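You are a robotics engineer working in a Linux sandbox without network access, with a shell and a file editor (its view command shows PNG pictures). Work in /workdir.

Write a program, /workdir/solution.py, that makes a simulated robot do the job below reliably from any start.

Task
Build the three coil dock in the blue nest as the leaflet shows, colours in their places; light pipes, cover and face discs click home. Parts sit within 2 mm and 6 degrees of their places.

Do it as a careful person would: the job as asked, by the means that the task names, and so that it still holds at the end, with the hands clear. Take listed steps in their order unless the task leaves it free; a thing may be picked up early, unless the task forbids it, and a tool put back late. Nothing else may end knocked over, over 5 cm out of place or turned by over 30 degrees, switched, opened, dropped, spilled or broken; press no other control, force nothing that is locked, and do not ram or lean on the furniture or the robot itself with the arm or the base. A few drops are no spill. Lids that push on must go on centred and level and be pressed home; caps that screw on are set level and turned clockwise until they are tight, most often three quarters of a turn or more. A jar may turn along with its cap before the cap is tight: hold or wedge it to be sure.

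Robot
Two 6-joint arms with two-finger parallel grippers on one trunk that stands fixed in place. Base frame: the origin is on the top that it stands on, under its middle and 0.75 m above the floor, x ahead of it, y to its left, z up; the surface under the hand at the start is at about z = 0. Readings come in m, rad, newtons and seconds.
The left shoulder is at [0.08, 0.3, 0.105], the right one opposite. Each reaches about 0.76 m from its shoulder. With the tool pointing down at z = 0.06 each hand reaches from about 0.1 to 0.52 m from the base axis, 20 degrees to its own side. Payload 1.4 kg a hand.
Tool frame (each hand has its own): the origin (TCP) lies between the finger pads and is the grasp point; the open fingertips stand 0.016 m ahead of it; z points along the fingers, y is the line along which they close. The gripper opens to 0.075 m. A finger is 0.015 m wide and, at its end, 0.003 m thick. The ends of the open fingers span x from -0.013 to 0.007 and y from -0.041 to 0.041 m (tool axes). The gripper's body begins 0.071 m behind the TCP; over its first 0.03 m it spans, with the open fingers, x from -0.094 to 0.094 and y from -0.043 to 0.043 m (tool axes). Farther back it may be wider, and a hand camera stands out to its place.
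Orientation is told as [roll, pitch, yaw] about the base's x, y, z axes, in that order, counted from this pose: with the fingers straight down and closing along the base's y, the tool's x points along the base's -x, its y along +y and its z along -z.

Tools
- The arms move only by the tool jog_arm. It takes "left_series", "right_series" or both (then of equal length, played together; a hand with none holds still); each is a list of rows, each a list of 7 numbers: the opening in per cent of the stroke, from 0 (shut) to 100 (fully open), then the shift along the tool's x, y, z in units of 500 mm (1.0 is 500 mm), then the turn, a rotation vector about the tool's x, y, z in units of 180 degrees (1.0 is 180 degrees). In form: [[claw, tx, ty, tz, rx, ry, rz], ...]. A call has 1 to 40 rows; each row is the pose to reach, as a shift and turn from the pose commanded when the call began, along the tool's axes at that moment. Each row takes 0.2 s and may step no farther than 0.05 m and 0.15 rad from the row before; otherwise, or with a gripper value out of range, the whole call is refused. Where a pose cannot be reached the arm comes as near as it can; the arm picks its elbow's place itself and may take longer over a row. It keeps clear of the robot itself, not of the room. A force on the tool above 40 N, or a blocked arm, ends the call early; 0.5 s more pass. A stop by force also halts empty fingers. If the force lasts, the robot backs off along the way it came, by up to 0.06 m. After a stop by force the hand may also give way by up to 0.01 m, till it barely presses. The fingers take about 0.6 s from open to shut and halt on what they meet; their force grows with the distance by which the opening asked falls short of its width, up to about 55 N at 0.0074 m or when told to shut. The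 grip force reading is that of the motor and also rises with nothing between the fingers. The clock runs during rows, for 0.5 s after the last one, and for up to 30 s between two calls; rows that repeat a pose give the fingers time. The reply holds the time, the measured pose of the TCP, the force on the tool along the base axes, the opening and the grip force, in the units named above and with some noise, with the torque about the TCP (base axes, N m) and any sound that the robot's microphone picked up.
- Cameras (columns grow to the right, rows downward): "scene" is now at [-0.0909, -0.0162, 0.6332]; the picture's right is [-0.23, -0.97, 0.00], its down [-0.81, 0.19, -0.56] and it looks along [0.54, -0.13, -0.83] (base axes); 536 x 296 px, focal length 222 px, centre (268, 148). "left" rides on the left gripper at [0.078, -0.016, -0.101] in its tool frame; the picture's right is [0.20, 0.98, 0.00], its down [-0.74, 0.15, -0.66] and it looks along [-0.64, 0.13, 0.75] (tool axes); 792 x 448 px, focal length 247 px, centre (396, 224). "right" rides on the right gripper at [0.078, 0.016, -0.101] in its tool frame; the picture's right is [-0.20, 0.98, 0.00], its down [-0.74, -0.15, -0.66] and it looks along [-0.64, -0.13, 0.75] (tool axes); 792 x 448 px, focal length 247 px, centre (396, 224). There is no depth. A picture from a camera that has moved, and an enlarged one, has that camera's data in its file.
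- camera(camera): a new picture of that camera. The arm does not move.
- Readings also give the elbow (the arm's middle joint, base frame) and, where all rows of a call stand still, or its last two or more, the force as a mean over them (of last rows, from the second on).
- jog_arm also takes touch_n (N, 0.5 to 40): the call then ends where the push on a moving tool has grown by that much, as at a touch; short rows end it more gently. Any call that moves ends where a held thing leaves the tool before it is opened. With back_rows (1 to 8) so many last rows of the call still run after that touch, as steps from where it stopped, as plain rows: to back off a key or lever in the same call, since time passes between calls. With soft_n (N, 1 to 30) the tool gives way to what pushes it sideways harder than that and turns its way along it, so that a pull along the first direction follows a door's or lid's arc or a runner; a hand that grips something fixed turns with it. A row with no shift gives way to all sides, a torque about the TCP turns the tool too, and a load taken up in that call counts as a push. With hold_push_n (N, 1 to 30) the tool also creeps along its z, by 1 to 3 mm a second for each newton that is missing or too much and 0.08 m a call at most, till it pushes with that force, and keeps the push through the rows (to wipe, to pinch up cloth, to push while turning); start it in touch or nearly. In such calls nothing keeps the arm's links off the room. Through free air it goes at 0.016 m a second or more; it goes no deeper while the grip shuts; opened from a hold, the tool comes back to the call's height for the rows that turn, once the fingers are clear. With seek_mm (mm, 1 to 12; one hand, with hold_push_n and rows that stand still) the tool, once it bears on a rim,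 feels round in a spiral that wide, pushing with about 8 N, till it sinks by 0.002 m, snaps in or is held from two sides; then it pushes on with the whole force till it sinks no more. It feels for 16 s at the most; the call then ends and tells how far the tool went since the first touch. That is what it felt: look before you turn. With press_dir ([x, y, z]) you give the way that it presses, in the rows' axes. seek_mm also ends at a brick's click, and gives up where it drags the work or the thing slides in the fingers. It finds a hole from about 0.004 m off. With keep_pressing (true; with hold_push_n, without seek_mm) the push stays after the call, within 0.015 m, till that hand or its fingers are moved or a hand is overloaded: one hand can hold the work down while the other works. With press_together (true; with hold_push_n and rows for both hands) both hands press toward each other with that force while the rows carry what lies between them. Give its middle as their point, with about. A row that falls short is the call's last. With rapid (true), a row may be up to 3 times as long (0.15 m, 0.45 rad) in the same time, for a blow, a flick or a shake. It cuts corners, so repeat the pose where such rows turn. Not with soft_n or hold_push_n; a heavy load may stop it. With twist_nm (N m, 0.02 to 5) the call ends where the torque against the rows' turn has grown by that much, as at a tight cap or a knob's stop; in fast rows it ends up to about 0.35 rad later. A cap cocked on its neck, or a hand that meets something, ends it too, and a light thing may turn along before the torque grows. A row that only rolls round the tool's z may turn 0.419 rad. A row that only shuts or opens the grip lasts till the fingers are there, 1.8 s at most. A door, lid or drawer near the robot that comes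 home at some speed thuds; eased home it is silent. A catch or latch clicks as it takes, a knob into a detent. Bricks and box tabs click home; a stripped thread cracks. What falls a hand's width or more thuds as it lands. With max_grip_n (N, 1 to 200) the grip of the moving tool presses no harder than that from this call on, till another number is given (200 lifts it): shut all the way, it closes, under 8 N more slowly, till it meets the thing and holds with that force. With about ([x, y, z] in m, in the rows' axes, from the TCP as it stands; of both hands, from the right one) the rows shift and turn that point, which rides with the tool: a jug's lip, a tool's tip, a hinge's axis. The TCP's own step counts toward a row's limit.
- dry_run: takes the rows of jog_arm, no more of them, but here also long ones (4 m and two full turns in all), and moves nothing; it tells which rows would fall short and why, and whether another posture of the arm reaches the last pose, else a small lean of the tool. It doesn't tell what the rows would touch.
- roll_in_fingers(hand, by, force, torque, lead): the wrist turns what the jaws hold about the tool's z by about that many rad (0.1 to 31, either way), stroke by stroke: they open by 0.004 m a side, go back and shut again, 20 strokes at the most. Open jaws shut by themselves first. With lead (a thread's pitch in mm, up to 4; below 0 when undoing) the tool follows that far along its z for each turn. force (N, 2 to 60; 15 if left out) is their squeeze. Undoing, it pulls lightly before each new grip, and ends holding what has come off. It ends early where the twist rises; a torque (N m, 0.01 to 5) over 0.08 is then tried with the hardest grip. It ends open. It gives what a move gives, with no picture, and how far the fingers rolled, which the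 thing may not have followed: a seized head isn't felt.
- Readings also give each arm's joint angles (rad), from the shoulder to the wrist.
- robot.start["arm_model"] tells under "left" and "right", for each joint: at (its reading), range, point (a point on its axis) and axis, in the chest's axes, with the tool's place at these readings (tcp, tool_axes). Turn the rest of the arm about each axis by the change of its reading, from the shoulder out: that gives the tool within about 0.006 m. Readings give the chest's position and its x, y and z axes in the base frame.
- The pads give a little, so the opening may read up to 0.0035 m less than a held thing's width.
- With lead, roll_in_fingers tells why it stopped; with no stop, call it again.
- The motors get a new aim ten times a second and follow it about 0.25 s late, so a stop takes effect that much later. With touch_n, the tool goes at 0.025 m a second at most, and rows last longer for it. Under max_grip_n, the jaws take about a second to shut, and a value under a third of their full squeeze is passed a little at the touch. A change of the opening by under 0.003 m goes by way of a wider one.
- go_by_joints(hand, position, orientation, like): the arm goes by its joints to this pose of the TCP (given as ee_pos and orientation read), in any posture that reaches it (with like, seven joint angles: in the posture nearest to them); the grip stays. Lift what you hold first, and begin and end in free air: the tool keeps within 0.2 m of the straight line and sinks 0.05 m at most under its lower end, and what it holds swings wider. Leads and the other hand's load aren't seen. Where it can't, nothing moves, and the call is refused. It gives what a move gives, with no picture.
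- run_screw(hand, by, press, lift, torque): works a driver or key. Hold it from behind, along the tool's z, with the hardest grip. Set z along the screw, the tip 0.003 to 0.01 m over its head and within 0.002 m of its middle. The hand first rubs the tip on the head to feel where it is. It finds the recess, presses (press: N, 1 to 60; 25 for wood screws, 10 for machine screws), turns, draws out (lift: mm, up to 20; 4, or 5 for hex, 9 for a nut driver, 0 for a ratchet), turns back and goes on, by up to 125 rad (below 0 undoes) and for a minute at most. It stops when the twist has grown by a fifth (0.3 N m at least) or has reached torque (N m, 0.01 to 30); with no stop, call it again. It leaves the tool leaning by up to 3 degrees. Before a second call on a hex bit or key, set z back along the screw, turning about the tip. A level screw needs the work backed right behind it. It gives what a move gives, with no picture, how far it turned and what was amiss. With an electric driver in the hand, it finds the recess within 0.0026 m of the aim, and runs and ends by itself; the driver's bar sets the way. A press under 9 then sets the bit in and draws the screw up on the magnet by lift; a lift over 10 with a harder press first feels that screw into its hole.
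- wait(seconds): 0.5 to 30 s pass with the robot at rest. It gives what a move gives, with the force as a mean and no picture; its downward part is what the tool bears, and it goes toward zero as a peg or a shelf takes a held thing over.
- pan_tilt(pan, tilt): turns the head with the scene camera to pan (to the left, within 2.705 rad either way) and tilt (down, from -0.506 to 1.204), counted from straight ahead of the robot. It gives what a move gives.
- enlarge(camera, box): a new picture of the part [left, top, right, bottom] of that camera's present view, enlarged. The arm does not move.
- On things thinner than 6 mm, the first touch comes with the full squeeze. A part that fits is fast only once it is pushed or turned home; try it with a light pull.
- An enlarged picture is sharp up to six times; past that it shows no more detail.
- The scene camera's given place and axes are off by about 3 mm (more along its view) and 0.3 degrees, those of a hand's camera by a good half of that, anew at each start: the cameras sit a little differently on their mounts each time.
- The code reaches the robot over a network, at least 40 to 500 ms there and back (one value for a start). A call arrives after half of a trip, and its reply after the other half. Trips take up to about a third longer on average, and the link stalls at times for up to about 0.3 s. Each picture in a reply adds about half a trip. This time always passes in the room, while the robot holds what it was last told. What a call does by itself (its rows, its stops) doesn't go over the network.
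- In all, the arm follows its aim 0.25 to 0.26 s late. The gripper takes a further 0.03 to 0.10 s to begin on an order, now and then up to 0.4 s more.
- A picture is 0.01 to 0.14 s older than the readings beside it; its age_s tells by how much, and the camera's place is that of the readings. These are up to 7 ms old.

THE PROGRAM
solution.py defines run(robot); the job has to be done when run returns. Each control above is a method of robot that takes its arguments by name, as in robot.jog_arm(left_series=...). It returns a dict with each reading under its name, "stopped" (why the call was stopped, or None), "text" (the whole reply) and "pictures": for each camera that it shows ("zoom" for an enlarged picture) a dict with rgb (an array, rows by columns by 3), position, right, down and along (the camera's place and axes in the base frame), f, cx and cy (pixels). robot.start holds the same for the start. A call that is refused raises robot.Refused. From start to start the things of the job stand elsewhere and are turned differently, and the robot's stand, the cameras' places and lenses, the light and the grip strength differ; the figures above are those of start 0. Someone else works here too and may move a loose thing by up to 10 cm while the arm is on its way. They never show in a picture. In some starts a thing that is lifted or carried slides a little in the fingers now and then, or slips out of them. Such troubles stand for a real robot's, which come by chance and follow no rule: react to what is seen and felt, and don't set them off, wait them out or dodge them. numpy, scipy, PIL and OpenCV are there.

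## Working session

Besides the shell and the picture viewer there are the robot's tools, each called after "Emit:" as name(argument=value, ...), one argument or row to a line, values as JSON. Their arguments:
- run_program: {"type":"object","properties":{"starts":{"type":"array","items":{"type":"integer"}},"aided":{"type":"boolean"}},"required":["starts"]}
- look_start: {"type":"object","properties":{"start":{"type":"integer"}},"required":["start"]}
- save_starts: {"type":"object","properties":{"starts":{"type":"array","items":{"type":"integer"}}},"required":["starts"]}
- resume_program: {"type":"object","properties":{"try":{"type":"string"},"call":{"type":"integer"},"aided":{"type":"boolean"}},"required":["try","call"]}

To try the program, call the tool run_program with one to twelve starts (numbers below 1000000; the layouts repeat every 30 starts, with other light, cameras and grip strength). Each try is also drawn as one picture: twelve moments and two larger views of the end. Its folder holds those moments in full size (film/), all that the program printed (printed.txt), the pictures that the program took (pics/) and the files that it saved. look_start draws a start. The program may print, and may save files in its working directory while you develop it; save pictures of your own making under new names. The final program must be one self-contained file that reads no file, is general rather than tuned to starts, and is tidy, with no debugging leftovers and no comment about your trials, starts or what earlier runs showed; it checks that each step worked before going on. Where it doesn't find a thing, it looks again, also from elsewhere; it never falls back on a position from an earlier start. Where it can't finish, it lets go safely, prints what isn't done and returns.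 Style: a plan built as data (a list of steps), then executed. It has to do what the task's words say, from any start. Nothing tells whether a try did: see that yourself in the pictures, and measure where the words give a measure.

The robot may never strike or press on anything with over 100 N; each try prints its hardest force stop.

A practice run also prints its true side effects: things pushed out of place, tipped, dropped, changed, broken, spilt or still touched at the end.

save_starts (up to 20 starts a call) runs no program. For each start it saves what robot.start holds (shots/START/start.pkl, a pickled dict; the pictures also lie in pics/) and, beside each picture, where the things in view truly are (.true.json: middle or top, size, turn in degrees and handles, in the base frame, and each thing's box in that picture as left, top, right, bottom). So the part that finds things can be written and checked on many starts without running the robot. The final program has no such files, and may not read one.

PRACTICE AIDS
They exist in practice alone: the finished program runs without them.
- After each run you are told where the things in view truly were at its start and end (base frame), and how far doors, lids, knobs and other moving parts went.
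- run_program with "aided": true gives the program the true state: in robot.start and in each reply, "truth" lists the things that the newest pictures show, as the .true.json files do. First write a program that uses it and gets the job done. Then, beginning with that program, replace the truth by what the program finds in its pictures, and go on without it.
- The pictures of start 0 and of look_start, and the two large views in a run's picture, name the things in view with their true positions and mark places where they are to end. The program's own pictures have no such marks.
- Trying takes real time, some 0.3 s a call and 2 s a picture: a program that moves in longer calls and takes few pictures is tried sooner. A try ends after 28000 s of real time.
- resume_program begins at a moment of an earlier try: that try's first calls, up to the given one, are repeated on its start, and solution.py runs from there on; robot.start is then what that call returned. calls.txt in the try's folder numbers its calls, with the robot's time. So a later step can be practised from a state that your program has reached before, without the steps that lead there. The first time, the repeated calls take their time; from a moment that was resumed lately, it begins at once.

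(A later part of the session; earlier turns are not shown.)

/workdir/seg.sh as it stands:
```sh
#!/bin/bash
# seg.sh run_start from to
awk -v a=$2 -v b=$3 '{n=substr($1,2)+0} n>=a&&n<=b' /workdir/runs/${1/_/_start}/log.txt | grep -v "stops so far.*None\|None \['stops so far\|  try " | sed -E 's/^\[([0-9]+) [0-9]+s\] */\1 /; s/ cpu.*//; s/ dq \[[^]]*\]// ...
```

Emit:
run_program(
  starts=[129,111,107,109,116,105,108,112,113,114],
)

```text
start 129: the program ran to its end; ended at 616 s after 214 calls; force stops 0; side effects: none; picture: runs/025_start129/film.png
truly, at the start (base frame, m): dock floor middle [0.169, 0.558, 0.024], turned 55.0 degrees; green circuit board middle [0.314, 0.556, 0.018], turned -89.0 degrees; small fan middle [0.171, -0.065, 0.007], turned 3.0 degrees; finned heat sink middle [0.364, -0.239, 0.005], turned 9.0 degrees; ferrite disc middle [0.237, -0.005, 0.016], turned -90.0 degrees; blue rimmed coil middle [0.313, -0.08, 0.017], turned -90.0 degrees; finned heat sink middle [0.203, 0.207, 0.005], turned -94.0 degrees; ferrite disc middle [0.237, -0.08, 0.016], turned -90.0 degrees; yellow rimmed coil middle [0.313, -0.155, 0.017], turned -90.0 degrees; finned heat sink middle [0.092, -0.059, 0.005], turned 44.0 degrees; ferrite disc middle [0.237, -0.155, 0.016], turned -90.0 degrees; red rimmed coil middle [0.313, -0.005, 0.017], turned -90.0 degrees; light pipe middle [0.395, 0.021, 0.012], turned -6.0 degrees; white dock cover middle [0.441, 0.513, 0.017], turned -90.0 degrees; black face disc middle [0.461, 0.004, 0.005], turned -152.0 degrees; grey face disc middle [0.592, 0.018, 0.005], turned 48.0 degrees
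truly, at the end (base frame, m): dock floor middle [0.3, 0.23, 0.026], turned -90.0 degrees; green circuit board middle [0.299, 0.231, 0.026], turned -90.0 degrees; small fan middle [0.299, 0.344, 0.03], turned 0.0 degrees; finned heat sink middle [0.364, -0.239, 0.005], turned 9.0 degrees; ferrite disc middle [0.237, -0.005, 0.016], turned -90.0 degrees; blue rimmed coil middle [0.313, -0.08, 0.017], turned -90.0 degrees; finned heat sink middle [0.203, 0.207, 0.005], turned -94.0 degrees; ferrite disc middle [0.237, -0.08, 0.016], turned -90.0 degrees; yellow rimmed coil middle [0.313, -0.155, 0.017], turned -90.0 degrees; finned heat sink middle [0.092, -0.059, 0.005], turned 44.0 degrees; ferrite disc middle [0.237, -0.155, 0.016], turned -90.0 degrees; red rimmed coil middle [0.313, -0.005, 0.017], turned -90.0 degrees; light pipe middle [0.3, 0.266, 0.036], turned 110.0 degrees; light pipe middle [0.133, 0.336, 0.012], turned 10.0 degrees; white dock cover middle [0.441, 0.513, 0.017], turned -90.0 degrees; black face disc middle [0.461, 0.004, 0.005], turned -152.0 degrees
Trouble: no light pipe is found that an arm can bring.
Trouble: no light pipe is found that an arm can bring.
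Trouble: no light pipe is found that an arm can bring.
Trouble: no light pipe is found that an arm can bring.
Trouble: no light pipe is found that an arm can bring.
Trouble: no light pipe is found that an arm can bring.
Trouble: no light pipe is found that an arm can bring.
Trouble: no light pipe is found that an arm can bring.
Stopped: gave up after 8 attempts.
Not fitted: light pipe, heat sink, heat sink, heat sink, ferrite, ferrite, ferrite, blue coil, yellow coil, red coil, cover, black face disc, grey face disc, pink face disc.

start 111: the program ran to its end; ended at 1222 s after 666 calls; force stops 0; side effects: none; picture: runs/025_start111/film.png
truly, at the start (base frame, m): dock floor middle [0.203, 0.147, 0.025], turned 4.0 degrees; green circuit board middle [0.335, 0.355, 0.018], turned -90.0 degrees; small fan middle [0.158, -0.271, 0.007], turned -121.0 degrees; finned heat sink middle [0.122, 0.049, 0.005], turned 75.0 degrees; ferrite disc middle [0.237, -0.205, 0.016], turned -90.0 degrees; blue rimmed coil middle [0.313, -0.28, 0.017], turned -90.0 degrees; finned heat sink middle [0.469, -0.076, 0.005], turned 131.0 degrees; ferrite disc middle [0.237, -0.28, 0.016], turned -90.0 degrees; yellow rimmed coil middle [0.313, -0.355, 0.017], turned -90.0 degrees; finned heat sink middle [0.478, -0.487, 0.005], turned -164.0 degrees; ferrite disc middle [0.237, -0.355, 0.016], turned -90.0 degrees; red rimmed coil middle [0.313, -0.205, 0.017], turned -90.0 degrees; light pipe middle [0.399, 0.114, 0.012], turned 154.0 degrees; light pipe middle [0.484, 0.012, 0.012], turned -92.0 degrees; white dock cover middle [0.475, 0.461, 0.017], turned 81.0 degrees; black face disc middle [0.166, -0.193, 0.005], turned 86.0 degrees
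truly, at the end (base frame, m): dock floor middle [0.3, 0.03, 0.026], turned -90.0 degrees; green circuit board middle [0.299, 0.03, 0.026], turned -90.0 degrees; ferrite disc middle [0.299, 0.102, 0.035], turned -133.0 degrees; blue rimmed coil middle [0.299, 0.102, 0.038], turned -149.0 degrees; ferrite disc middle [0.299, 0.028, 0.035], turned 75.0 degrees; yellow rimmed coil middle [0.299, 0.028, 0.038], turned -14.0 degrees; ferrite disc middle [0.299, -0.046, 0.035], turned 29.0 degrees; red rimmed coil middle [0.299, -0.046, 0.038], turned -61.0 degrees; light pipe middle [0.299, 0.065, 0.036], turned 113.0 degrees; light pipe middle [0.299, -0.009, 0.036], turned -145.0 degrees; light pipe middle [0.299, -0.083, 0.036], turned -107.0 degrees; white dock cover middle [0.3, 0.03, 0.031], turned -90.0 degrees; black face disc middle [0.3, 0.102, 0.048], turned 176.0 degrees; grey face disc middle [0.3, 0.028, 0.048], turned -67.0 degrees; pink face disc middle [0.299, -0.046, 0.048], turned -9.0 degrees
Trouble: the fingers did not close on the fan.
Trouble: the fan does not go in.
The dock is built.

start 107: the program ran to its end; ended at 1084 s after 561 calls; force stops 0; side effects: none; picture: runs/025_start107/film.png
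truly, at the start (base frame, m): dock floor middle [0.17, 0.03, 0.023], turned 125.0 degrees; green circuit board middle [0.335, 0.155, 0.018], turned -90.0 degrees; small fan middle [0.402, -0.205, 0.007], turned 180.0 degrees; finned heat sink middle [0.151, -0.181, 0.005], turned 131.0 degrees; ferrite disc middle [0.237, -0.405, 0.016], turned -90.0 degrees; blue rimmed coil middle [0.313, -0.48, 0.017], turned -90.0 degrees; finned heat sink middle [0.202, -0.31, 0.005], turned 23.0 degrees; ferrite disc middle [0.237, -0.48, 0.016], turned -90.0 degrees; yellow rimmed coil middle [0.313, -0.555, 0.017], turned -90.0 degrees; finned heat sink middle [0.446, -0.705, 0.005], turned 174.0 degrees; ferrite disc middle [0.237, -0.555, 0.016], turned -90.0 degrees; red rimmed coil middle [0.313, -0.405, 0.017], turned -90.0 degrees; light pipe middle [0.467, -0.222, 0.012], turned -130.0 degrees; light pipe middle [0.426, -0.304, 0.012], turned -160.0 degrees; white dock cover middle [0.545, 0.191, 0.017], turned 26.0 degrees; black face disc middle [0.105, -0.53, 0.005], turned -148.0 degrees
truly, at the end (base frame, m): dock floor middle [0.3, -0.17, 0.026], turned -90.0 degrees; green circuit board middle [0.3, -0.17, 0.026], turned -90.0 degrees; blue rimmed coil middle [0.3, -0.098, 0.038], turned 0.0 degrees; ferrite disc middle [0.3, -0.098, 0.035], turned 31.0 degrees; yellow rimmed coil middle [0.3, -0.172, 0.038], turned -15.0 degrees; ferrite disc middle [0.3, -0.172, 0.035], turned 25.0 degrees; red rimmed coil middle [0.3, -0.246, 0.038], turned -46.0 degrees; light pipe middle [0.3, -0.283, 0.036], turned 126.0 degrees; light pipe middle [0.3, -0.209, 0.036], turned -145.0 degrees; light pipe middle [0.3, -0.135, 0.036], turned -14.0 degrees; white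 dock cover middle [0.3, -0.17, 0.031], turned -90.0 degrees; black face disc middle [0.3, -0.098, 0.048], turned 17.0 degrees; grey face disc middle [0.3, -0.172, 0.048], turned 14.0 degrees; pink face disc middle [0.3, -0.246, 0.048], turned -15.0 degrees
The dock is built.

start 109: the program ran to its end; ended at 1070 s after 551 calls; force stops 0; side effects: none; picture: runs/025_start109/film.png
truly, at the start (base frame, m): dock floor middle [0.147, 0.477, 0.024], turned -26.0 degrees; green circuit board middle [0.326, 0.558, 0.018], turned -91.0 degrees; small fan middle [0.232, 0.087, 0.007], turned 164.0 degrees; finned heat sink middle [0.415, 0.011, 0.005], turned 119.0 degrees; ferrite disc middle [0.237, -0.005, 0.016], turned -90.0 degrees; blue rimmed coil middle [0.313, -0.08, 0.017], turned -90.0 degrees; finned heat sink middle [0.197, 0.156, 0.005], turned 6.0 degrees; ferrite disc middle [0.237, -0.08, 0.016], turned -90.0 degrees; yellow rimmed coil middle [0.313, -0.155, 0.017], turned -90.0 degrees; finned heat sink middle [0.39, -0.22, 0.005], turned 127.0 degrees; ferrite disc middle [0.237, -0.155, 0.016], turned -90.0 degrees; red rimmed coil middle [0.313, -0.005, 0.017], turned -90.0 degrees; light pipe middle [0.468, 0.266, 0.012], turned 10.0 degrees; light pipe middle [0.594, -0.072, 0.012], turned -65.0 degrees; white dock cover middle [0.503, 0.687, 0.017], turned 120.0 degrees; black face disc middle [0.121, -0.051, 0.005], turned 71.0 degrees
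truly, at the end (base frame, m): dock floor middle [0.3, 0.23, 0.026], turned -90.0 degrees; green circuit board middle [0.3, 0.23, 0.026], turned -90.0 degrees; small fan middle [0.3, 0.343, 0.03], turned 180.0 degrees; blue rimmed coil middle [0.299, 0.302, 0.038], turned 133.0 degrees; ferrite disc middle [0.3, 0.228, 0.035], turned 13.0 degrees; yellow rimmed coil middle [0.3, 0.228, 0.038], turned 75.0 degrees; ferrite disc middle [0.299, 0.154, 0.035], turned 156.0 degrees; red rimmed coil middle [0.3, 0.154, 0.038], turned -74.0 degrees; white dock cover middle [0.496, 0.685, 0.017], turned 121.0 degrees; black face disc middle [0.121, -0.051, 0.005], turned 71.0 degrees; grey face disc middle [0.44, 0.164, 0.005], turned 4.0 degrees; pink face disc middle [0.288, -0.276, 0.005], turned 53.0 degrees
Trouble: the fingers did not close on the cover.
Trouble: the fingers did not close on the cover.
Trouble: the fingers did not close on the cover.
Trouble: the fingers did not close on the cover.
Trouble: the fingers did not close on the cover.
Trouble: the fingers did not close on the cover.
Trouble: the fingers did not close on the cover.
Trouble: the fingers did not close on the cover.
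Stopped: gave up after 8 attempts.
Not fitted: cover, black face disc, grey face disc, pink face disc.

start 116: the program ran to its end; ended at 1136 s after 605 calls; force stops 0; side effects: none; picture: runs/025_start116/film.png
truly, at the start (base frame, m): dock floor middle [0.201, 0.425, 0.026], turned -83.0 degrees; green circuit board middle [0.335, 0.555, 0.018], turned -90.0 degrees; small fan middle [0.164, -0.161, 0.007], turned 35.0 degrees; finned heat sink middle [0.378, -0.218, 0.005], turned 168.0 degrees; ferrite disc middle [0.237, -0.005, 0.016], turned -90.0 degrees; blue rimmed coil middle [0.313, -0.08, 0.017], turned -90.0 degrees; finned heat sink middle [0.136, -0.237, 0.005], turned 52.0 degrees; ferrite disc middle [0.237, -0.08, 0.016], turned -90.0 degrees; yellow rimmed coil middle [0.313, -0.155, 0.017], turned -90.0 degrees; finned heat sink middle [0.443, 0.278, 0.005], turned -58.0 degrees; ferrite disc middle [0.237, -0.155, 0.016], turned -90.0 degrees; red rimmed coil middle [0.313, -0.005, 0.017], turned -90.0 degrees; light pipe middle [0.352, 0.24, 0.012], turned -165.0 degrees; light pipe middle [0.484, 0.376, 0.012], turned -2.0 degrees; light pipe middle [0.476, 0.11, 0.012], turned 61.0 degrees; white dock cover middle [0.485, 0.624, 0.017], turned -70.0 degrees
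truly, at the end (base frame, m): dock floor middle [0.3, 0.23, 0.026], turned -90.0 degrees; green circuit board middle [0.3, 0.23, 0.026], turned -90.0 degrees; small fan middle [0.299, 0.344, 0.03], turned 0.0 degrees; blue rimmed coil middle [0.299, 0.302, 0.038], turned 134.0 degrees; ferrite disc middle [0.299, 0.228, 0.035], turned 11.0 degrees; yellow rimmed coil middle [0.299, 0.228, 0.038], turned 0.0 degrees; ferrite disc middle [0.299, 0.154, 0.035], turned -168.0 degrees; red rimmed coil middle [0.299, 0.154, 0.038], turned -64.0 degrees; light pipe middle [0.3, 0.265, 0.036], turned -122.0 degrees; white dock cover middle [0.481, 0.625, 0.017], turned -69.0 degrees; black face disc middle [0.526, -0.069, 0.005], turned 156.0 degrees; grey face disc middle [0.429, 0.01, 0.005], turned -71.0 degrees; pink face disc middle [0.074, -0.102, 0.005], turned 143.0 degrees
Trouble: the heat sink is not where it was seen.
Trouble: the ferrite is not where it was seen.
Trouble: the fingers did not close on the cover.
Trouble: the fingers did not close on the cover.
Trouble: the fingers did not close on the cover.
Trouble: the fingers did not close on the cover.
Trouble: the fingers did not close on the cover.
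Trouble: the fingers did not close on the cover.
Trouble: the fingers did not close on the cover.
Trouble: the fingers did not close on the cover.
Stopped: gave up after 8 attempts.
Not fitted: cover, black face disc, grey face disc, pink face disc.

start 105: the program ran to its end; ended at 1363 s after 619 calls; force stops 0; side effects: none; picture: runs/025_start105/film.png
truly, at the start (base frame, m): dock floor middle [0.153, 0.53, 0.023], turned -109.0 degrees; green circuit board middle [0.335, 0.555, 0.018], turned -90.0 degrees; small fan middle [0.381, -0.231, 0.007], turned -3.0 degrees; finned heat sink middle [0.428, 0.24, 0.005], turned 64.0 degrees; ferrite disc middle [0.237, -0.005, 0.016], turned -90.0 degrees; blue rimmed coil middle [0.313, -0.08, 0.017], turned -90.0 degrees; finned heat sink middle [0.153, -0.029, 0.005], turned 3.0 degrees; ferrite disc middle [0.237, -0.08, 0.016], turned -90.0 degrees; yellow rimmed coil middle [0.313, -0.155, 0.017], turned -90.0 degrees; finned heat sink middle [0.428, 0.142, 0.005], turned 49.0 degrees; ferrite disc middle [0.237, -0.155, 0.016], turned -90.0 degrees; red rimmed coil middle [0.313, -0.005, 0.017], turned -90.0 degrees; light pipe middle [0.38, 0.264, 0.012], turned 24.0 degrees; white dock cover middle [0.545, 0.655, 0.017], turned 51.0 degrees; black face disc middle [0.177, -0.242, 0.005], turned 53.0 degrees; grey face disc middle [0.478, -0.031, 0.005], turned 137.0 degrees
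truly, at the end (base frame, m): dock floor middle [0.3, 0.23, 0.026], turned -90.0 degrees; green circuit board middle [0.299, 0.23, 0.026], turned -90.0 degrees; ferrite disc middle [0.299, 0.302, 0.035], turned 44.0 degrees; blue rimmed coil middle [0.299, 0.302, 0.038], turned 132.0 degrees; ferrite disc middle [0.299, 0.228, 0.035], turned 12.0 degrees; yellow rimmed coil middle [0.299, 0.228, 0.038], turned 120.0 degrees; ferrite disc middle [0.299, 0.154, 0.035], turned 165.0 degrees; red rimmed coil middle [0.299, 0.154, 0.038], turned -74.0 degrees; light pipe middle [0.299, 0.191, 0.036], turned -6.0 degrees; light pipe middle [0.299, 0.117, 0.036], turned -17.0 degrees; light pipe middle [0.299, 0.265, 0.036], turned 74.0 degrees; white dock cover middle [0.3, 0.23, 0.031], turned -90.0 degrees; black face disc middle [0.3, 0.302, 0.048], turned -171.0 degrees; grey face disc middle [0.3, 0.228, 0.048], turned 77.0 degrees; pink face disc middle [0.299, 0.154, 0.048], turned -61.0 degrees
Trouble: the left arm was stopped: stopped in row 6 (left hand): the held thing left the tool; the commanded pose is now the measured one.
The dock is built.

start 108: the program ran to its end; ended at 1001 s after 550 calls; force stops 0; side effects: none; picture: runs/025_start108/film.png
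truly, at the start (base frame, m): dock floor middle [0.237, 0.392, 0.03], turned 101.0 degrees; green circuit board middle [0.335, 0.355, 0.018], turned -90.0 degrees; small fan middle [0.204, -0.109, 0.007], turned -63.0 degrees; finned heat sink middle [0.186, 0.029, 0.005], turned 145.0 degrees; ferrite disc middle [0.236, -0.205, 0.016], turned -93.0 degrees; blue rimmed coil middle [0.313, -0.28, 0.017], turned -90.0 degrees; finned heat sink middle [0.491, -0.459, 0.005], turned -72.0 degrees; ferrite disc middle [0.237, -0.28, 0.016], turned -90.0 degrees; yellow rimmed coil middle [0.313, -0.355, 0.017], turned -90.0 degrees; finned heat sink middle [0.382, -0.416, 0.005], turned 146.0 degrees; ferrite disc middle [0.237, -0.355, 0.016], turned -90.0 degrees; red rimmed coil middle [0.313, -0.205, 0.017], turned -90.0 degrees; light pipe middle [0.358, -0.13, 0.012], turned -6.0 degrees; light pipe middle [0.411, 0.266, 0.012], turned -99.0 degrees; white dock cover middle [0.559, 0.389, 0.017], turned 18.0 degrees; black face disc middle [0.495, -0.332, 0.005], turned -22.0 degrees
truly, at the end (base frame, m): dock floor middle [0.3, 0.03, 0.026], turned -90.0 degrees; green circuit board middle [0.301, 0.03, 0.026], turned -90.0 degrees; ferrite disc middle [0.301, 0.102, 0.035], turned 2.0 degrees; blue rimmed coil middle [0.301, 0.102, 0.038], turned -136.0 degrees; yellow rimmed coil middle [0.3, 0.028, 0.038], turned -15.0 degrees; finned heat sink middle [0.301, 0.028, 0.029], turned -67.0 degrees; ferrite disc middle [0.301, 0.028, 0.035], turned 105.0 degrees; red rimmed coil middle [0.3, -0.046, 0.038], turned -61.0 degrees; light pipe middle [0.301, -0.009, 0.036], turned 67.0 degrees; light pipe middle [0.301, 0.065, 0.036], turned -146.0 degrees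; light pipe middle [0.3, -0.083, 0.036], turned -97.0 degrees; white dock cover middle [0.3, 0.03, 0.031], turned -90.0 degrees; black face disc middle [0.301, 0.102, 0.048], turned 68.0 degrees; grey face disc middle [0.3, 0.028, 0.048], turned 152.0 degrees; pink face disc middle [0.3, -0.046, 0.048], turned 159.0 degrees
The dock is built.

start 112: the program ran to its end; ended at 1287 s after 570 calls; force stops 0; side effects: none; picture: runs/025_start112/film.png
truly, at the start (base frame, m): dock floor middle [0.223, 0.256, 0.028], turned 93.0 degrees; green circuit board middle [0.315, 0.153, 0.018], turned -90.0 degrees; small fan middle [0.308, -0.627, 0.007], turned 36.0 degrees; finned heat sink middle [0.375, -0.363, 0.005], turned 17.0 degrees; ferrite disc middle [0.237, -0.405, 0.016], turned -90.0 degrees; blue rimmed coil middle [0.313, -0.48, 0.017], turned -90.0 degrees; finned heat sink middle [0.379, -0.629, 0.005], turned 9.0 degrees; ferrite disc middle [0.237, -0.48, 0.016], turned -90.0 degrees; yellow rimmed coil middle [0.313, -0.555, 0.017], turned -90.0 degrees; finned heat sink middle [0.067, -0.477, 0.005], turned 135.0 degrees; ferrite disc middle [0.237, -0.555, 0.016], turned -90.0 degrees; red rimmed coil middle [0.313, -0.405, 0.017], turned -90.0 degrees; light pipe middle [0.529, 0.1, 0.012], turned 173.0 degrees; light pipe middle [0.173, -0.236, 0.012], turned 71.0 degrees; white dock cover middle [0.43, 0.127, 0.017], turned 94.0 degrees; black face disc middle [0.401, -0.21, 0.005], turned -77.0 degrees
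truly, at the end (base frame, m): green circuit board middle [0.3, -0.17, 0.026], turned -90.0 degrees; light pipe middle [0.3, -0.209, 0.036], turned 71.0 degrees; light pipe middle [0.3, -0.283, 0.036], turned -10.0 degrees; white dock cover middle [0.3, -0.17, 0.031], turned -90.0 degrees; black face disc middle [0.3, -0.098, 0.048], turned -1.0 degrees; grey face disc middle [0.3, -0.172, 0.048], turned -73.0 degrees; pink face disc middle [0.3, -0.246, 0.048], turned 2.0 degrees
The dock is built.

start 113: the program ran to its end; ended at 317 s after 181 calls; force stops 0; side effects: dk fan is still touched; picture: runs/025_start113/film.png
truly, at the start (base frame, m): dock floor middle [0.195, 0.355, 0.03], turned -90.0 degrees; green circuit board middle [0.285, 0.355, 0.018], turned -90.0 degrees; small fan middle [0.361, -0.259, 0.007], turned 116.0 degrees; finned heat sink middle [0.038, -0.173, 0.005], turned 120.0 degrees; ferrite disc middle [0.187, -0.205, 0.016], turned -90.0 degrees; blue rimmed coil middle [0.263, -0.28, 0.017], turned -90.0 degrees; finned heat sink middle [0.121, -0.111, 0.005], turned -50.0 degrees; ferrite disc middle [0.187, -0.28, 0.016], turned -90.0 degrees; yellow rimmed coil middle [0.263, -0.355, 0.017], turned -90.0 degrees; finned heat sink middle [0.311, -0.465, 0.005], turned 60.0 degrees; ferrite disc middle [0.187, -0.355, 0.016], turned -90.0 degrees; red rimmed coil middle [0.263, -0.205, 0.017], turned -90.0 degrees; light pipe middle [0.333, 0.316, 0.012], turned 0.0 degrees; white dock cover middle [0.384, 0.289, 0.017], turned -90.0 degrees; black face disc middle [0.138, -0.433, 0.005], turned 38.0 degrees; grey face disc middle [0.448, -0.477, 0.005], turned 24.0 degrees
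truly, at the end (base frame, m): dock floor middle [0.25, 0.03, 0.026], turned -90.0 degrees; green circuit board middle [0.25, 0.029, 0.026], turned -90.0 degrees; small fan middle [0.253, 0.164, 0.094], turned -1.0 degrees; finned heat sink middle [0.038, -0.173, 0.005], turned 120.0 degrees; blue rimmed coil middle [0.263, -0.28, 0.017], turned -90.0 degrees; finned heat sink middle [0.121, -0.111, 0.005], turned -50.0 degrees; yellow rimmed coil middle [0.263, -0.355, 0.017], turned -90.0 degrees; finned heat sink middle [0.311, -0.465, 0.005], turned 60.0 degrees; ferrite disc middle [0.187, -0.355, 0.016], turned -90.0 degrees; light pipe middle [0.333, 0.316, 0.012], turned 0.0 degrees; light pipe middle [0.136, -0.067, 0.012], turned 95.0 degrees; light pipe middle [0.164, 0.079, 0.012], turned -69.0 degrees; white dock cover middle [0.384, 0.289, 0.017], turned -90.0 degrees; black face disc middle [0.138, -0.433, 0.005], turned 38.0 degrees; grey face disc middle [0.448, -0.477, 0.005], turned 24.0 degrees; pink face disc middle [0.382, 0.051, 0.005], turned 43.0 degrees
Trouble: the fan does not go in.
Trouble: there is no room to put the fan down.
Trouble: there is no room to put the fan down.
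Trouble: there is no room to put the fan down.
Trouble: there is no room to put the fan down.
Trouble: there is no room to put the fan down.
Trouble: there is no room to put the fan down.
Trouble: there is no room to put the fan down.
Stopped: gave up after 8 attempts.
Trouble: there is no room to put the fan down.
Trouble: there is no room to put the fan down.
Trouble: there is no room to put the fan down.
Trouble: there is no room to put the fan down.
Trouble: there is no room to put the fan down.
Trouble: there is no room to put the fan down.
Trouble: there is no room to put the fan down.
Trouble: there is no room to put the fan down.
The hands could not be withdrawn.
Not fitted: fan, light pipe, light pipe, light pipe, heat sink, heat sink, heat sink, ferrite, ferrite, ferrite, blue coil, yellow coil, red coil, cover, black face disc, grey face disc, pink face disc.

start 114: the program ran to its end; ended at 1293 s after 593 calls; force stops 0; side effects: none; picture: runs/025_start114/film.png
truly, at the start (base frame, m): dock floor middle [0.16, 0.552, 0.024], turned 125.0 degrees; green circuit board middle [0.335, 0.555, 0.018], turned -90.0 degrees; small fan middle [0.457, -0.204, 0.007], turned -91.0 degrees; finned heat sink middle [0.095, 0.056, 0.005], turned -83.0 degrees; ferrite disc middle [0.237, -0.005, 0.016], turned -90.0 degrees; blue rimmed coil middle [0.313, -0.08, 0.017], turned -90.0 degrees; finned heat sink middle [0.451, 0.248, 0.005], turned 129.0 degrees; ferrite disc middle [0.237, -0.08, 0.016], turned -90.0 degrees; yellow rimmed coil middle [0.313, -0.155, 0.017], turned -90.0 degrees; finned heat sink middle [0.462, -0.119, 0.005], turned 51.0 degrees; ferrite disc middle [0.237, -0.155, 0.016], turned -90.0 degrees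; red rimmed coil middle [0.313, -0.005, 0.017], turned -90.0 degrees; light pipe middle [0.389, 0.259, 0.012], turned 28.0 degrees; white dock cover middle [0.439, 0.438, 0.017], turned 82.0 degrees; black face disc middle [0.485, 0.004, 0.005], turned -178.0 degrees; grey face disc middle [0.354, -0.291, 0.005], turned 105.0 degrees
truly, at the end (base frame, m): dock floor middle [0.3, 0.23, 0.026], turned -90.0 degrees; green circuit board middle [0.3, 0.231, 0.026], turned -90.0 degrees; ferrite disc middle [0.3, 0.302, 0.035], turned 38.0 degrees; blue rimmed coil middle [0.3, 0.302, 0.038], turned 134.0 degrees; ferrite disc middle [0.299, 0.229, 0.035], turned -180.0 degrees; yellow rimmed coil middle [0.3, 0.228, 0.038], turned -164.0 degrees; ferrite disc middle [0.299, 0.154, 0.035], turned 165.0 degrees; red rimmed coil middle [0.299, 0.155, 0.038], turned -74.0 degrees; light pipe middle [0.299, 0.192, 0.036], turned 22.0 degrees; light pipe middle [0.3, 0.266, 0.036], turned 13.0 degrees; light pipe middle [0.299, 0.118, 0.036], turned -13.0 degrees; white dock cover middle [0.3, 0.23, 0.031], turned -90.0 degrees; black face disc middle [0.3, 0.302, 0.048], turned 63.0 degrees; grey face disc middle [0.3, 0.228, 0.048], turned 104.0 degrees; pink face disc middle [0.299, 0.154, 0.048], turned -104.0 degrees
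The dock is built.
```

```bash
cd /workdir; n=$(grep -m1 "TAKE cover" runs/025_start109/log.txt | sed -E 's/^\[([0-9]+).*/\1/'); ./seg.sh 025_109 $n $((n+14)) 150; grep -h "grip left 0.0" runs/025_start109/log.txt | tail -8;  grep -h "grip left 0.0" runs/025_start116/log.txt | tail -8; ls runs/025_start129/state* runs/025_start113/state*
```

```text
446 see#249 left red coil OK 0.94 n=125 r(-0.1 0.1 0.0) t(-0.0 0.3 0.6)
446 CHECK red coil r(-0.1 0.0 0.0) t(0.1 0.1 0.3)
446 TAKE cover [0.488, 0.702, 0.0] tilt 1 to [0.4, 0.36, 0.0] left grip 1 cost 8.6 pitch 30 yaw 31 -> -0
448 move left n=50 at [490.5 660.4 69. ] err [2.5 0.9 1.2] F [ 1. -0. 1.] w 61.7
449 see#250 left cover OK 0.95 n=406 r(-0.4 -0.3 0.1) t(0.9 -0.9 3.0)
451 move left n=6 at [496.4 664.7 53.1] err [ 1.4 0.4 -0. ] F [-1. -1. -0.] w 43.6
452 see#251 left cover OK 0.95 n=399 r(-0.1 -0.1 0.0) t(-0.0 -0.4 0.9)
453 move left n=5 at [501.3 668.2 43. ] err [0.8 0.4 1.1] F [1. 1. 0.] w 41.8
454 see#252 left cover OK 0.95 n=397 r(0.0 0.0 -0.0) t(-0.5 -0.1 -0.5)
455 move left n=2 at [500.7 667.5 41.7] err [ 0.1 -0.2 -0.2] F [0. 2. 1.] w 41.8
456 grip left 0.0 -> 27.3 N 34.0
457 grip left 42.0 -> 42.1 N 0.0
457 PRINT Trouble: the fingers did not close on the cover.
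459 move left n=10 at [489.2 661.8 68.6] err [-0.2 0.8 -1.4] F [ 2. 1. -0.] w 42.1
459 TAKE cover [0.488, 0.702, 0.0] tilt 1 to [0.4, 0.36, 0.0] left grip 1 cost 10.6 pitch 30 yaw 31 -> -0
460 move left n=3 at [487.6 658.4 67.1] err [-0.3 -1.1 -0.7] F [2. 2. 1.] w 62.5
[456 1389s]   grip left 0.0 -> 27.3 N 34.0
[470 1421s]   grip left 0.0 -> 27.1 N 34.4
[484 1456s]   grip left 0.0 -> 27.0 N 35.1
[498 1491s]   grip left 0.0 -> 27.0 N 34.2
[512 1522s]   grip left 0.0 -> 27.0 N 32.5
[523 1550s]   grip left 0.0 -> 27.2 N 33.9
[534 1578s]   grip left 0.0 -> 26.9 N 34.9
[546 1602s]   grip left 0.0 -> 27.2 N 34.6
[513 1552s]   grip left 0.0 -> 27.1 N 33.1
[525 1579s]   grip left 0.0 -> 27.1 N 33.3
[537 1603s]   grip left 0.0 -> 27.4 N 32.5
[551 1629s]   grip left 0.0 -> 27.3 N 34.1
[565 1661s]   grip left 0.0 -> 27.2 N 32.4
[576 1687s]   grip left 0.0 -> 27.4 N 32.8
[588 1715s]   grip left 0.0 -> 27.1 N 33.5
[600 1743s]   grip left 0.0 -> 27.1 N 33.5
runs/025_start113/state163.pkl
runs/025_start113/state165.pkl
runs/025_start113/state167.pkl
runs/025_start113/state169.pkl
runs/025_start113/state170.pkl
runs/025_start113/state171.pkl
runs/025_start113/state172.pkl
runs/025_start113/state173.pkl
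runs/025_start113/state174.pkl
runs/025_start113/state175.pkl
runs/025_start113/state176.pkl
runs/025_start113/state177.pkl
runs/025_start113/state178.pkl
runs/025_start113/state179.pkl
runs/025_start113/state180.pkl
runs/025_start113/state181.pkl
runs/025_start129/state183.pkl
runs/025_start129/state187.pkl
runs/025_start129/state191.pkl
runs/025_start129/state195.pkl
runs/025_start129/state199.pkl
runs/025_start129/state203.pkl
runs/025_start129/state207.pkl
runs/025_start129/state211.pkl
```

```bash
cd /workdir && n=$(grep "TAKE fan" runs/025_start113/log.txt | tail -1 | sed -E 's/^\[([0-9]+).*/\1/'); ./seg.sh 025_113 $n 160 130 | grep -v "nest OK"
```

```text
102 see#57 right fan OK 0.53 0.92 n=106 r(-0.9 0.0 0.3) t(12.8 -2.4 2.8)
102 TAKE fan [0.372, -0.243, 0.001] tilt 1 to [0.241, 0.152, 0.024] right grip 0 cost 1.1 pitch -8 yaw -63 -> -179
103 move right n=25 at [ 371.9 -242.8 53.8] err [ 0.2 -0.8 -0.3] F [-0. -0. 1.] w 56.1
104 see#58 right fan OK 0.92 n=106 r(1.1 -0.4 0.7) t(4.2 0.2 2.0)
105 move right n=6 at [ 372.8 -241.7 36.9] err [-0.1 -0. -0.1] F [-1. 0. 1.] w 35.9
106 see#59 right fan OK 0.87 n=106 r(0.9 0.7 0.1) t(0.5 0.0 0.2)
107 move right n=5 at [ 372.8 -242. 25.4] err [-0.5 -0.2 0. ] F [ 1. -0. 1.] w 35.9
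108 see#60 right fan OK 0.90 n=106 r(0.5 0.4 0.2) t(0.6 0.6 -0.0)
109 move right n=2 at [ 372.9 -241.1 26.1] err [-0.6 0.8 0.9] F [0. 0. 0.] w 35.9
110 grip right 0.0 -> 24.7 N 32.1
111 move right n=9 at [ 373.6 -240.3 54.3] err [0.8 0.5 0.1] F [-0. -0. -1.] w 24.7
112 see#61 right fan HELD OK 0.92 n=72 r(-0.3 0.2 0.4) t(0.1 -0.1 -0.3)
114 move right n=63 at [241.7 155. 67.1] err [-2.3 2.6 0. ] F [ 1. 3. -1.] w 24.7
115 see#63 right fan HELD OK 0.94 n=72 r(-0.6 0.3 0.1) t(-0.1 -0.0 0.1)
116 move right n=6 at [244.8 153.9 55.7] err [ 0.8 1.1 -1.3] F [-1. -3. -1.] w 24.7
117 see#65 right fan HELD OK 0.95 n=72 r(-0.2 0.2 0.0) t(-0.0 -0.0 0.0)
118 move right n=2 at [242.4 153.2 56.4] err [-1.7 0.3 0.4] F [ 1. 2. -0.] w 24.7
119 see#67 right fan HELD OK 0.94 n=72 r(-0.2 0.2 0.1) t(-0.0 0.0 0.1)
120 move right n=2 at [245.4 152.8 55.8] err [ 1.3 -0.1 -0.2] F [-1. -0. -1.] w 24.7
121 see#69 right fan HELD OK 0.94 n=72 r(-0.3 0.1 0.1) t(0.0 0.0 0.1)
122 move right n=2 at [244.4 154.3 57.6] err [0.3 1.3 1.6] F [-1. -2. -1.] w 24.7
123 see#71 right fan HELD OK 0.95 n=72 r(-0.1 0.2 -0.0) t(-0.0 -0.0 0.0)
124 move right n=2 at [243.4 153.7 55.4] err [-0.7 0.7 -0.6] F [1. 1. 2.] w 24.7
125 see#73 right fan HELD OK 0.95 n=72 r(-0.0 0.1 -0.0) t(-0.0 -0.0 -0.0)
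126 move right n=2 at [244.4 153.3 56.3] err [0.4 0.3 0.3] F [0. 2. 1.] w 24.7
127 move right n=7 at [244.2 153. 51.4] err [ 0.2 -0. 2.8] F [1. 2. 2.] w 24.7
128 move right n=3 push 3 at [244.7 152.5 49.6] err [ 0.6 -0.5 1.1] F [-2. -2. 6.] w 24.7
129 see#75 right fan HELD OK 0.94 n=55 r(-0.0 0.0 -0.0) t(0.1 0.5 1.3)
129 INSERT fan False clicks 0/0 r(0.2 -0.0 -0.0) t(0.1 0.8 2.3)
130 move right n=4 at [243.3 154.3 59.6] err [-0.7 1.3 2.7] F [0. 0. 0.] w 24.7
131 see#77 right fan HELD OK 0.94 n=72 r(-0.4 0.1 -0.0) t(0.0 -0.0 0.3)
132 move right n=3 at [244.8 152.6 55.2] err [ 0.8 -0.4 -0.7] F [1. 1. 0.] w 24.7
133 see#79 right fan HELD OK 0.94 n=72 r(-0.4 0.1 -0.0) t(-0.0 0.0 0.4)
134 move right n=2 at [243.5 153.7 57.8] err [-0.4 0.6 1.9] F [-1. -2. 0.] w 24.7
135 see#81 right fan HELD OK 0.95 n=72 r(-0.2 0.1 0.0) t(-0.0 -0.1 0.2)
136 move right n=2 at [243.5 152.9 56. ] err [-0.4 -0.2 0.2] F [0. 0. 0.] w 24.7
137 see#83 right fan HELD OK 0.94 n=72 r(-0.3 0.1 -0.0) t(-0.0 -0.1 0.2)
138 move right n=2 at [243.4 153.1 56.8] err [-0.5 -0. 0.9] F [ 1. -1. -1.] w 24.7
139 see#85 right fan HELD OK 0.95 n=72 r(-0.2 0.0 -0.0) t(-0.0 -0.0 0.1)
140 move right n=7 at [244.9 152.2 53.4] err [ 1.5 -0.9 5. ] F [-1. -2. 5.] w 24.7
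141 move right n=4 push 3 at [244.7 152.3 51.9] err [ 1.3 -0.8 3.5] F [-1. -2. 7.] w 24.7
142 see#87 right fan HELD OK 0.92 n=72 r(0.1 -0.0 -0.1) t(0.6 2.6 5.7)
142 INSERT fan False [-0.5 0. ] clicks 0/0 r(0.8 0.1 0.1) t(0.1 0.8 5.4)
143 move right n=3 at [244.9 152.6 56.6] err [ 1.1 -0.6 0.2] F [-1. -2. -1.] w 24.7
144 see#89 right fan HELD OK 0.92 n=71 r(-0.2 -0.1 0.0) t(0.5 2.1 4.8)
145 move right n=2 at [243. 153.3 56.4] err [-0.6 0.2 1.2] F [-1. -3. -0.] w 24.7
146 see#91 right fan HELD OK 0.84 0.91 n=71 r(-0.4 0.1 -0.2) t(0.3 1.2 3.1)
147 move right n=8 at [243.5 152.6 52.8] err [ 1. -0.7 5.4] F [-0. 0. 7.] w 24.7
148 move right n=4 push 3 at [243.8 152.7 50.9] err [ 1.3 -0.6 3.5] F [-1. -2. 10.] w 24.7
149 see#93 right fan HELD OK 0.74 0.83 n=71 r(0.1 -0.1 -0.0) t(0.1 0.3 0.9)
149 INSERT fan False [-1. 0.1] clicks 0/0 r(1.0 0.0 0.2) t(0.0 -0.2 5.3)
150 move right n=3 at [244.4 152.6 55.8] err [ 0.9 -0.5 -0.1] F [-0. -4. -0.] w 24.7
151 see#95 right fan HELD OK 0.72 0.86 n=87 r(1.5 -1.5 1.4) t(1.2 4.2 8.5)
152 move right n=4 at [243.6 152. 52.6] err [ 3.3 -1.7 4.8] F [-0. 2. 7.] w 24.7
153 see#97 right fan HELD OK 0.84 0.84 n=87 r(-0.0 0.1 0.3) t(0.4 1.6 2.9)
154 move right n=4 at [243.3 152.1 51.9] err [ 3.8 -1.8 5.4] F [ 1. -1. 9.] w 24.7
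155 see#99 right fan HELD OK 0.85 n=87 r(-0.0 0.0 0.2) t(0.2 0.6 1.2)
156 move right n=4 at [245.2 151.6 51.5] err [ 5.8 -2.4 5.4] F [-1. -2. 8.] w 24.7
157 see#101 right fan HELD OK 0.84 0.85 n=86 r(-0.0 -0.1 0.0) t(0.2 0.4 1.1)
158 move right n=4 at [245.7 151.2 51.9] err [ 6.4 -2.8 6.1] F [ 0. 1. 14.] w 24.7
159 see#103 right fan HELD OK 0.84 0.86 n=87 r(-0.0 -0.1 -0.1) t(0.2 0.4 1.0)
160 move right n=5 at [244. 152.7 52.8] err [ 4.8 -1.3 7.2] F [-3. -1. 10.] w 24.7
```

```bash
cd /workdir && wc -l src/*.py && ls runs | tail -15
```

```text
   109 src/00_head.py
   182 src/10_shape.py
   183 src/20_fit.py
   108 src/22_chart.py
   173 src/25_parts.py
   140 src/27_plan.py
    59 src/30_arm.py
    72 src/40_belief.py
   252 src/50_robot.py
   264 src/60_room.py
   274 src/70_scene.py
   387 src/80_work.py
  2203 total
023_start116
023_start124
023_start129
023_start130
024_start9
025_start105
025_start107
025_start108
025_start109
025_start111
025_start112
025_start113
025_start114
025_start116
025_start129
```

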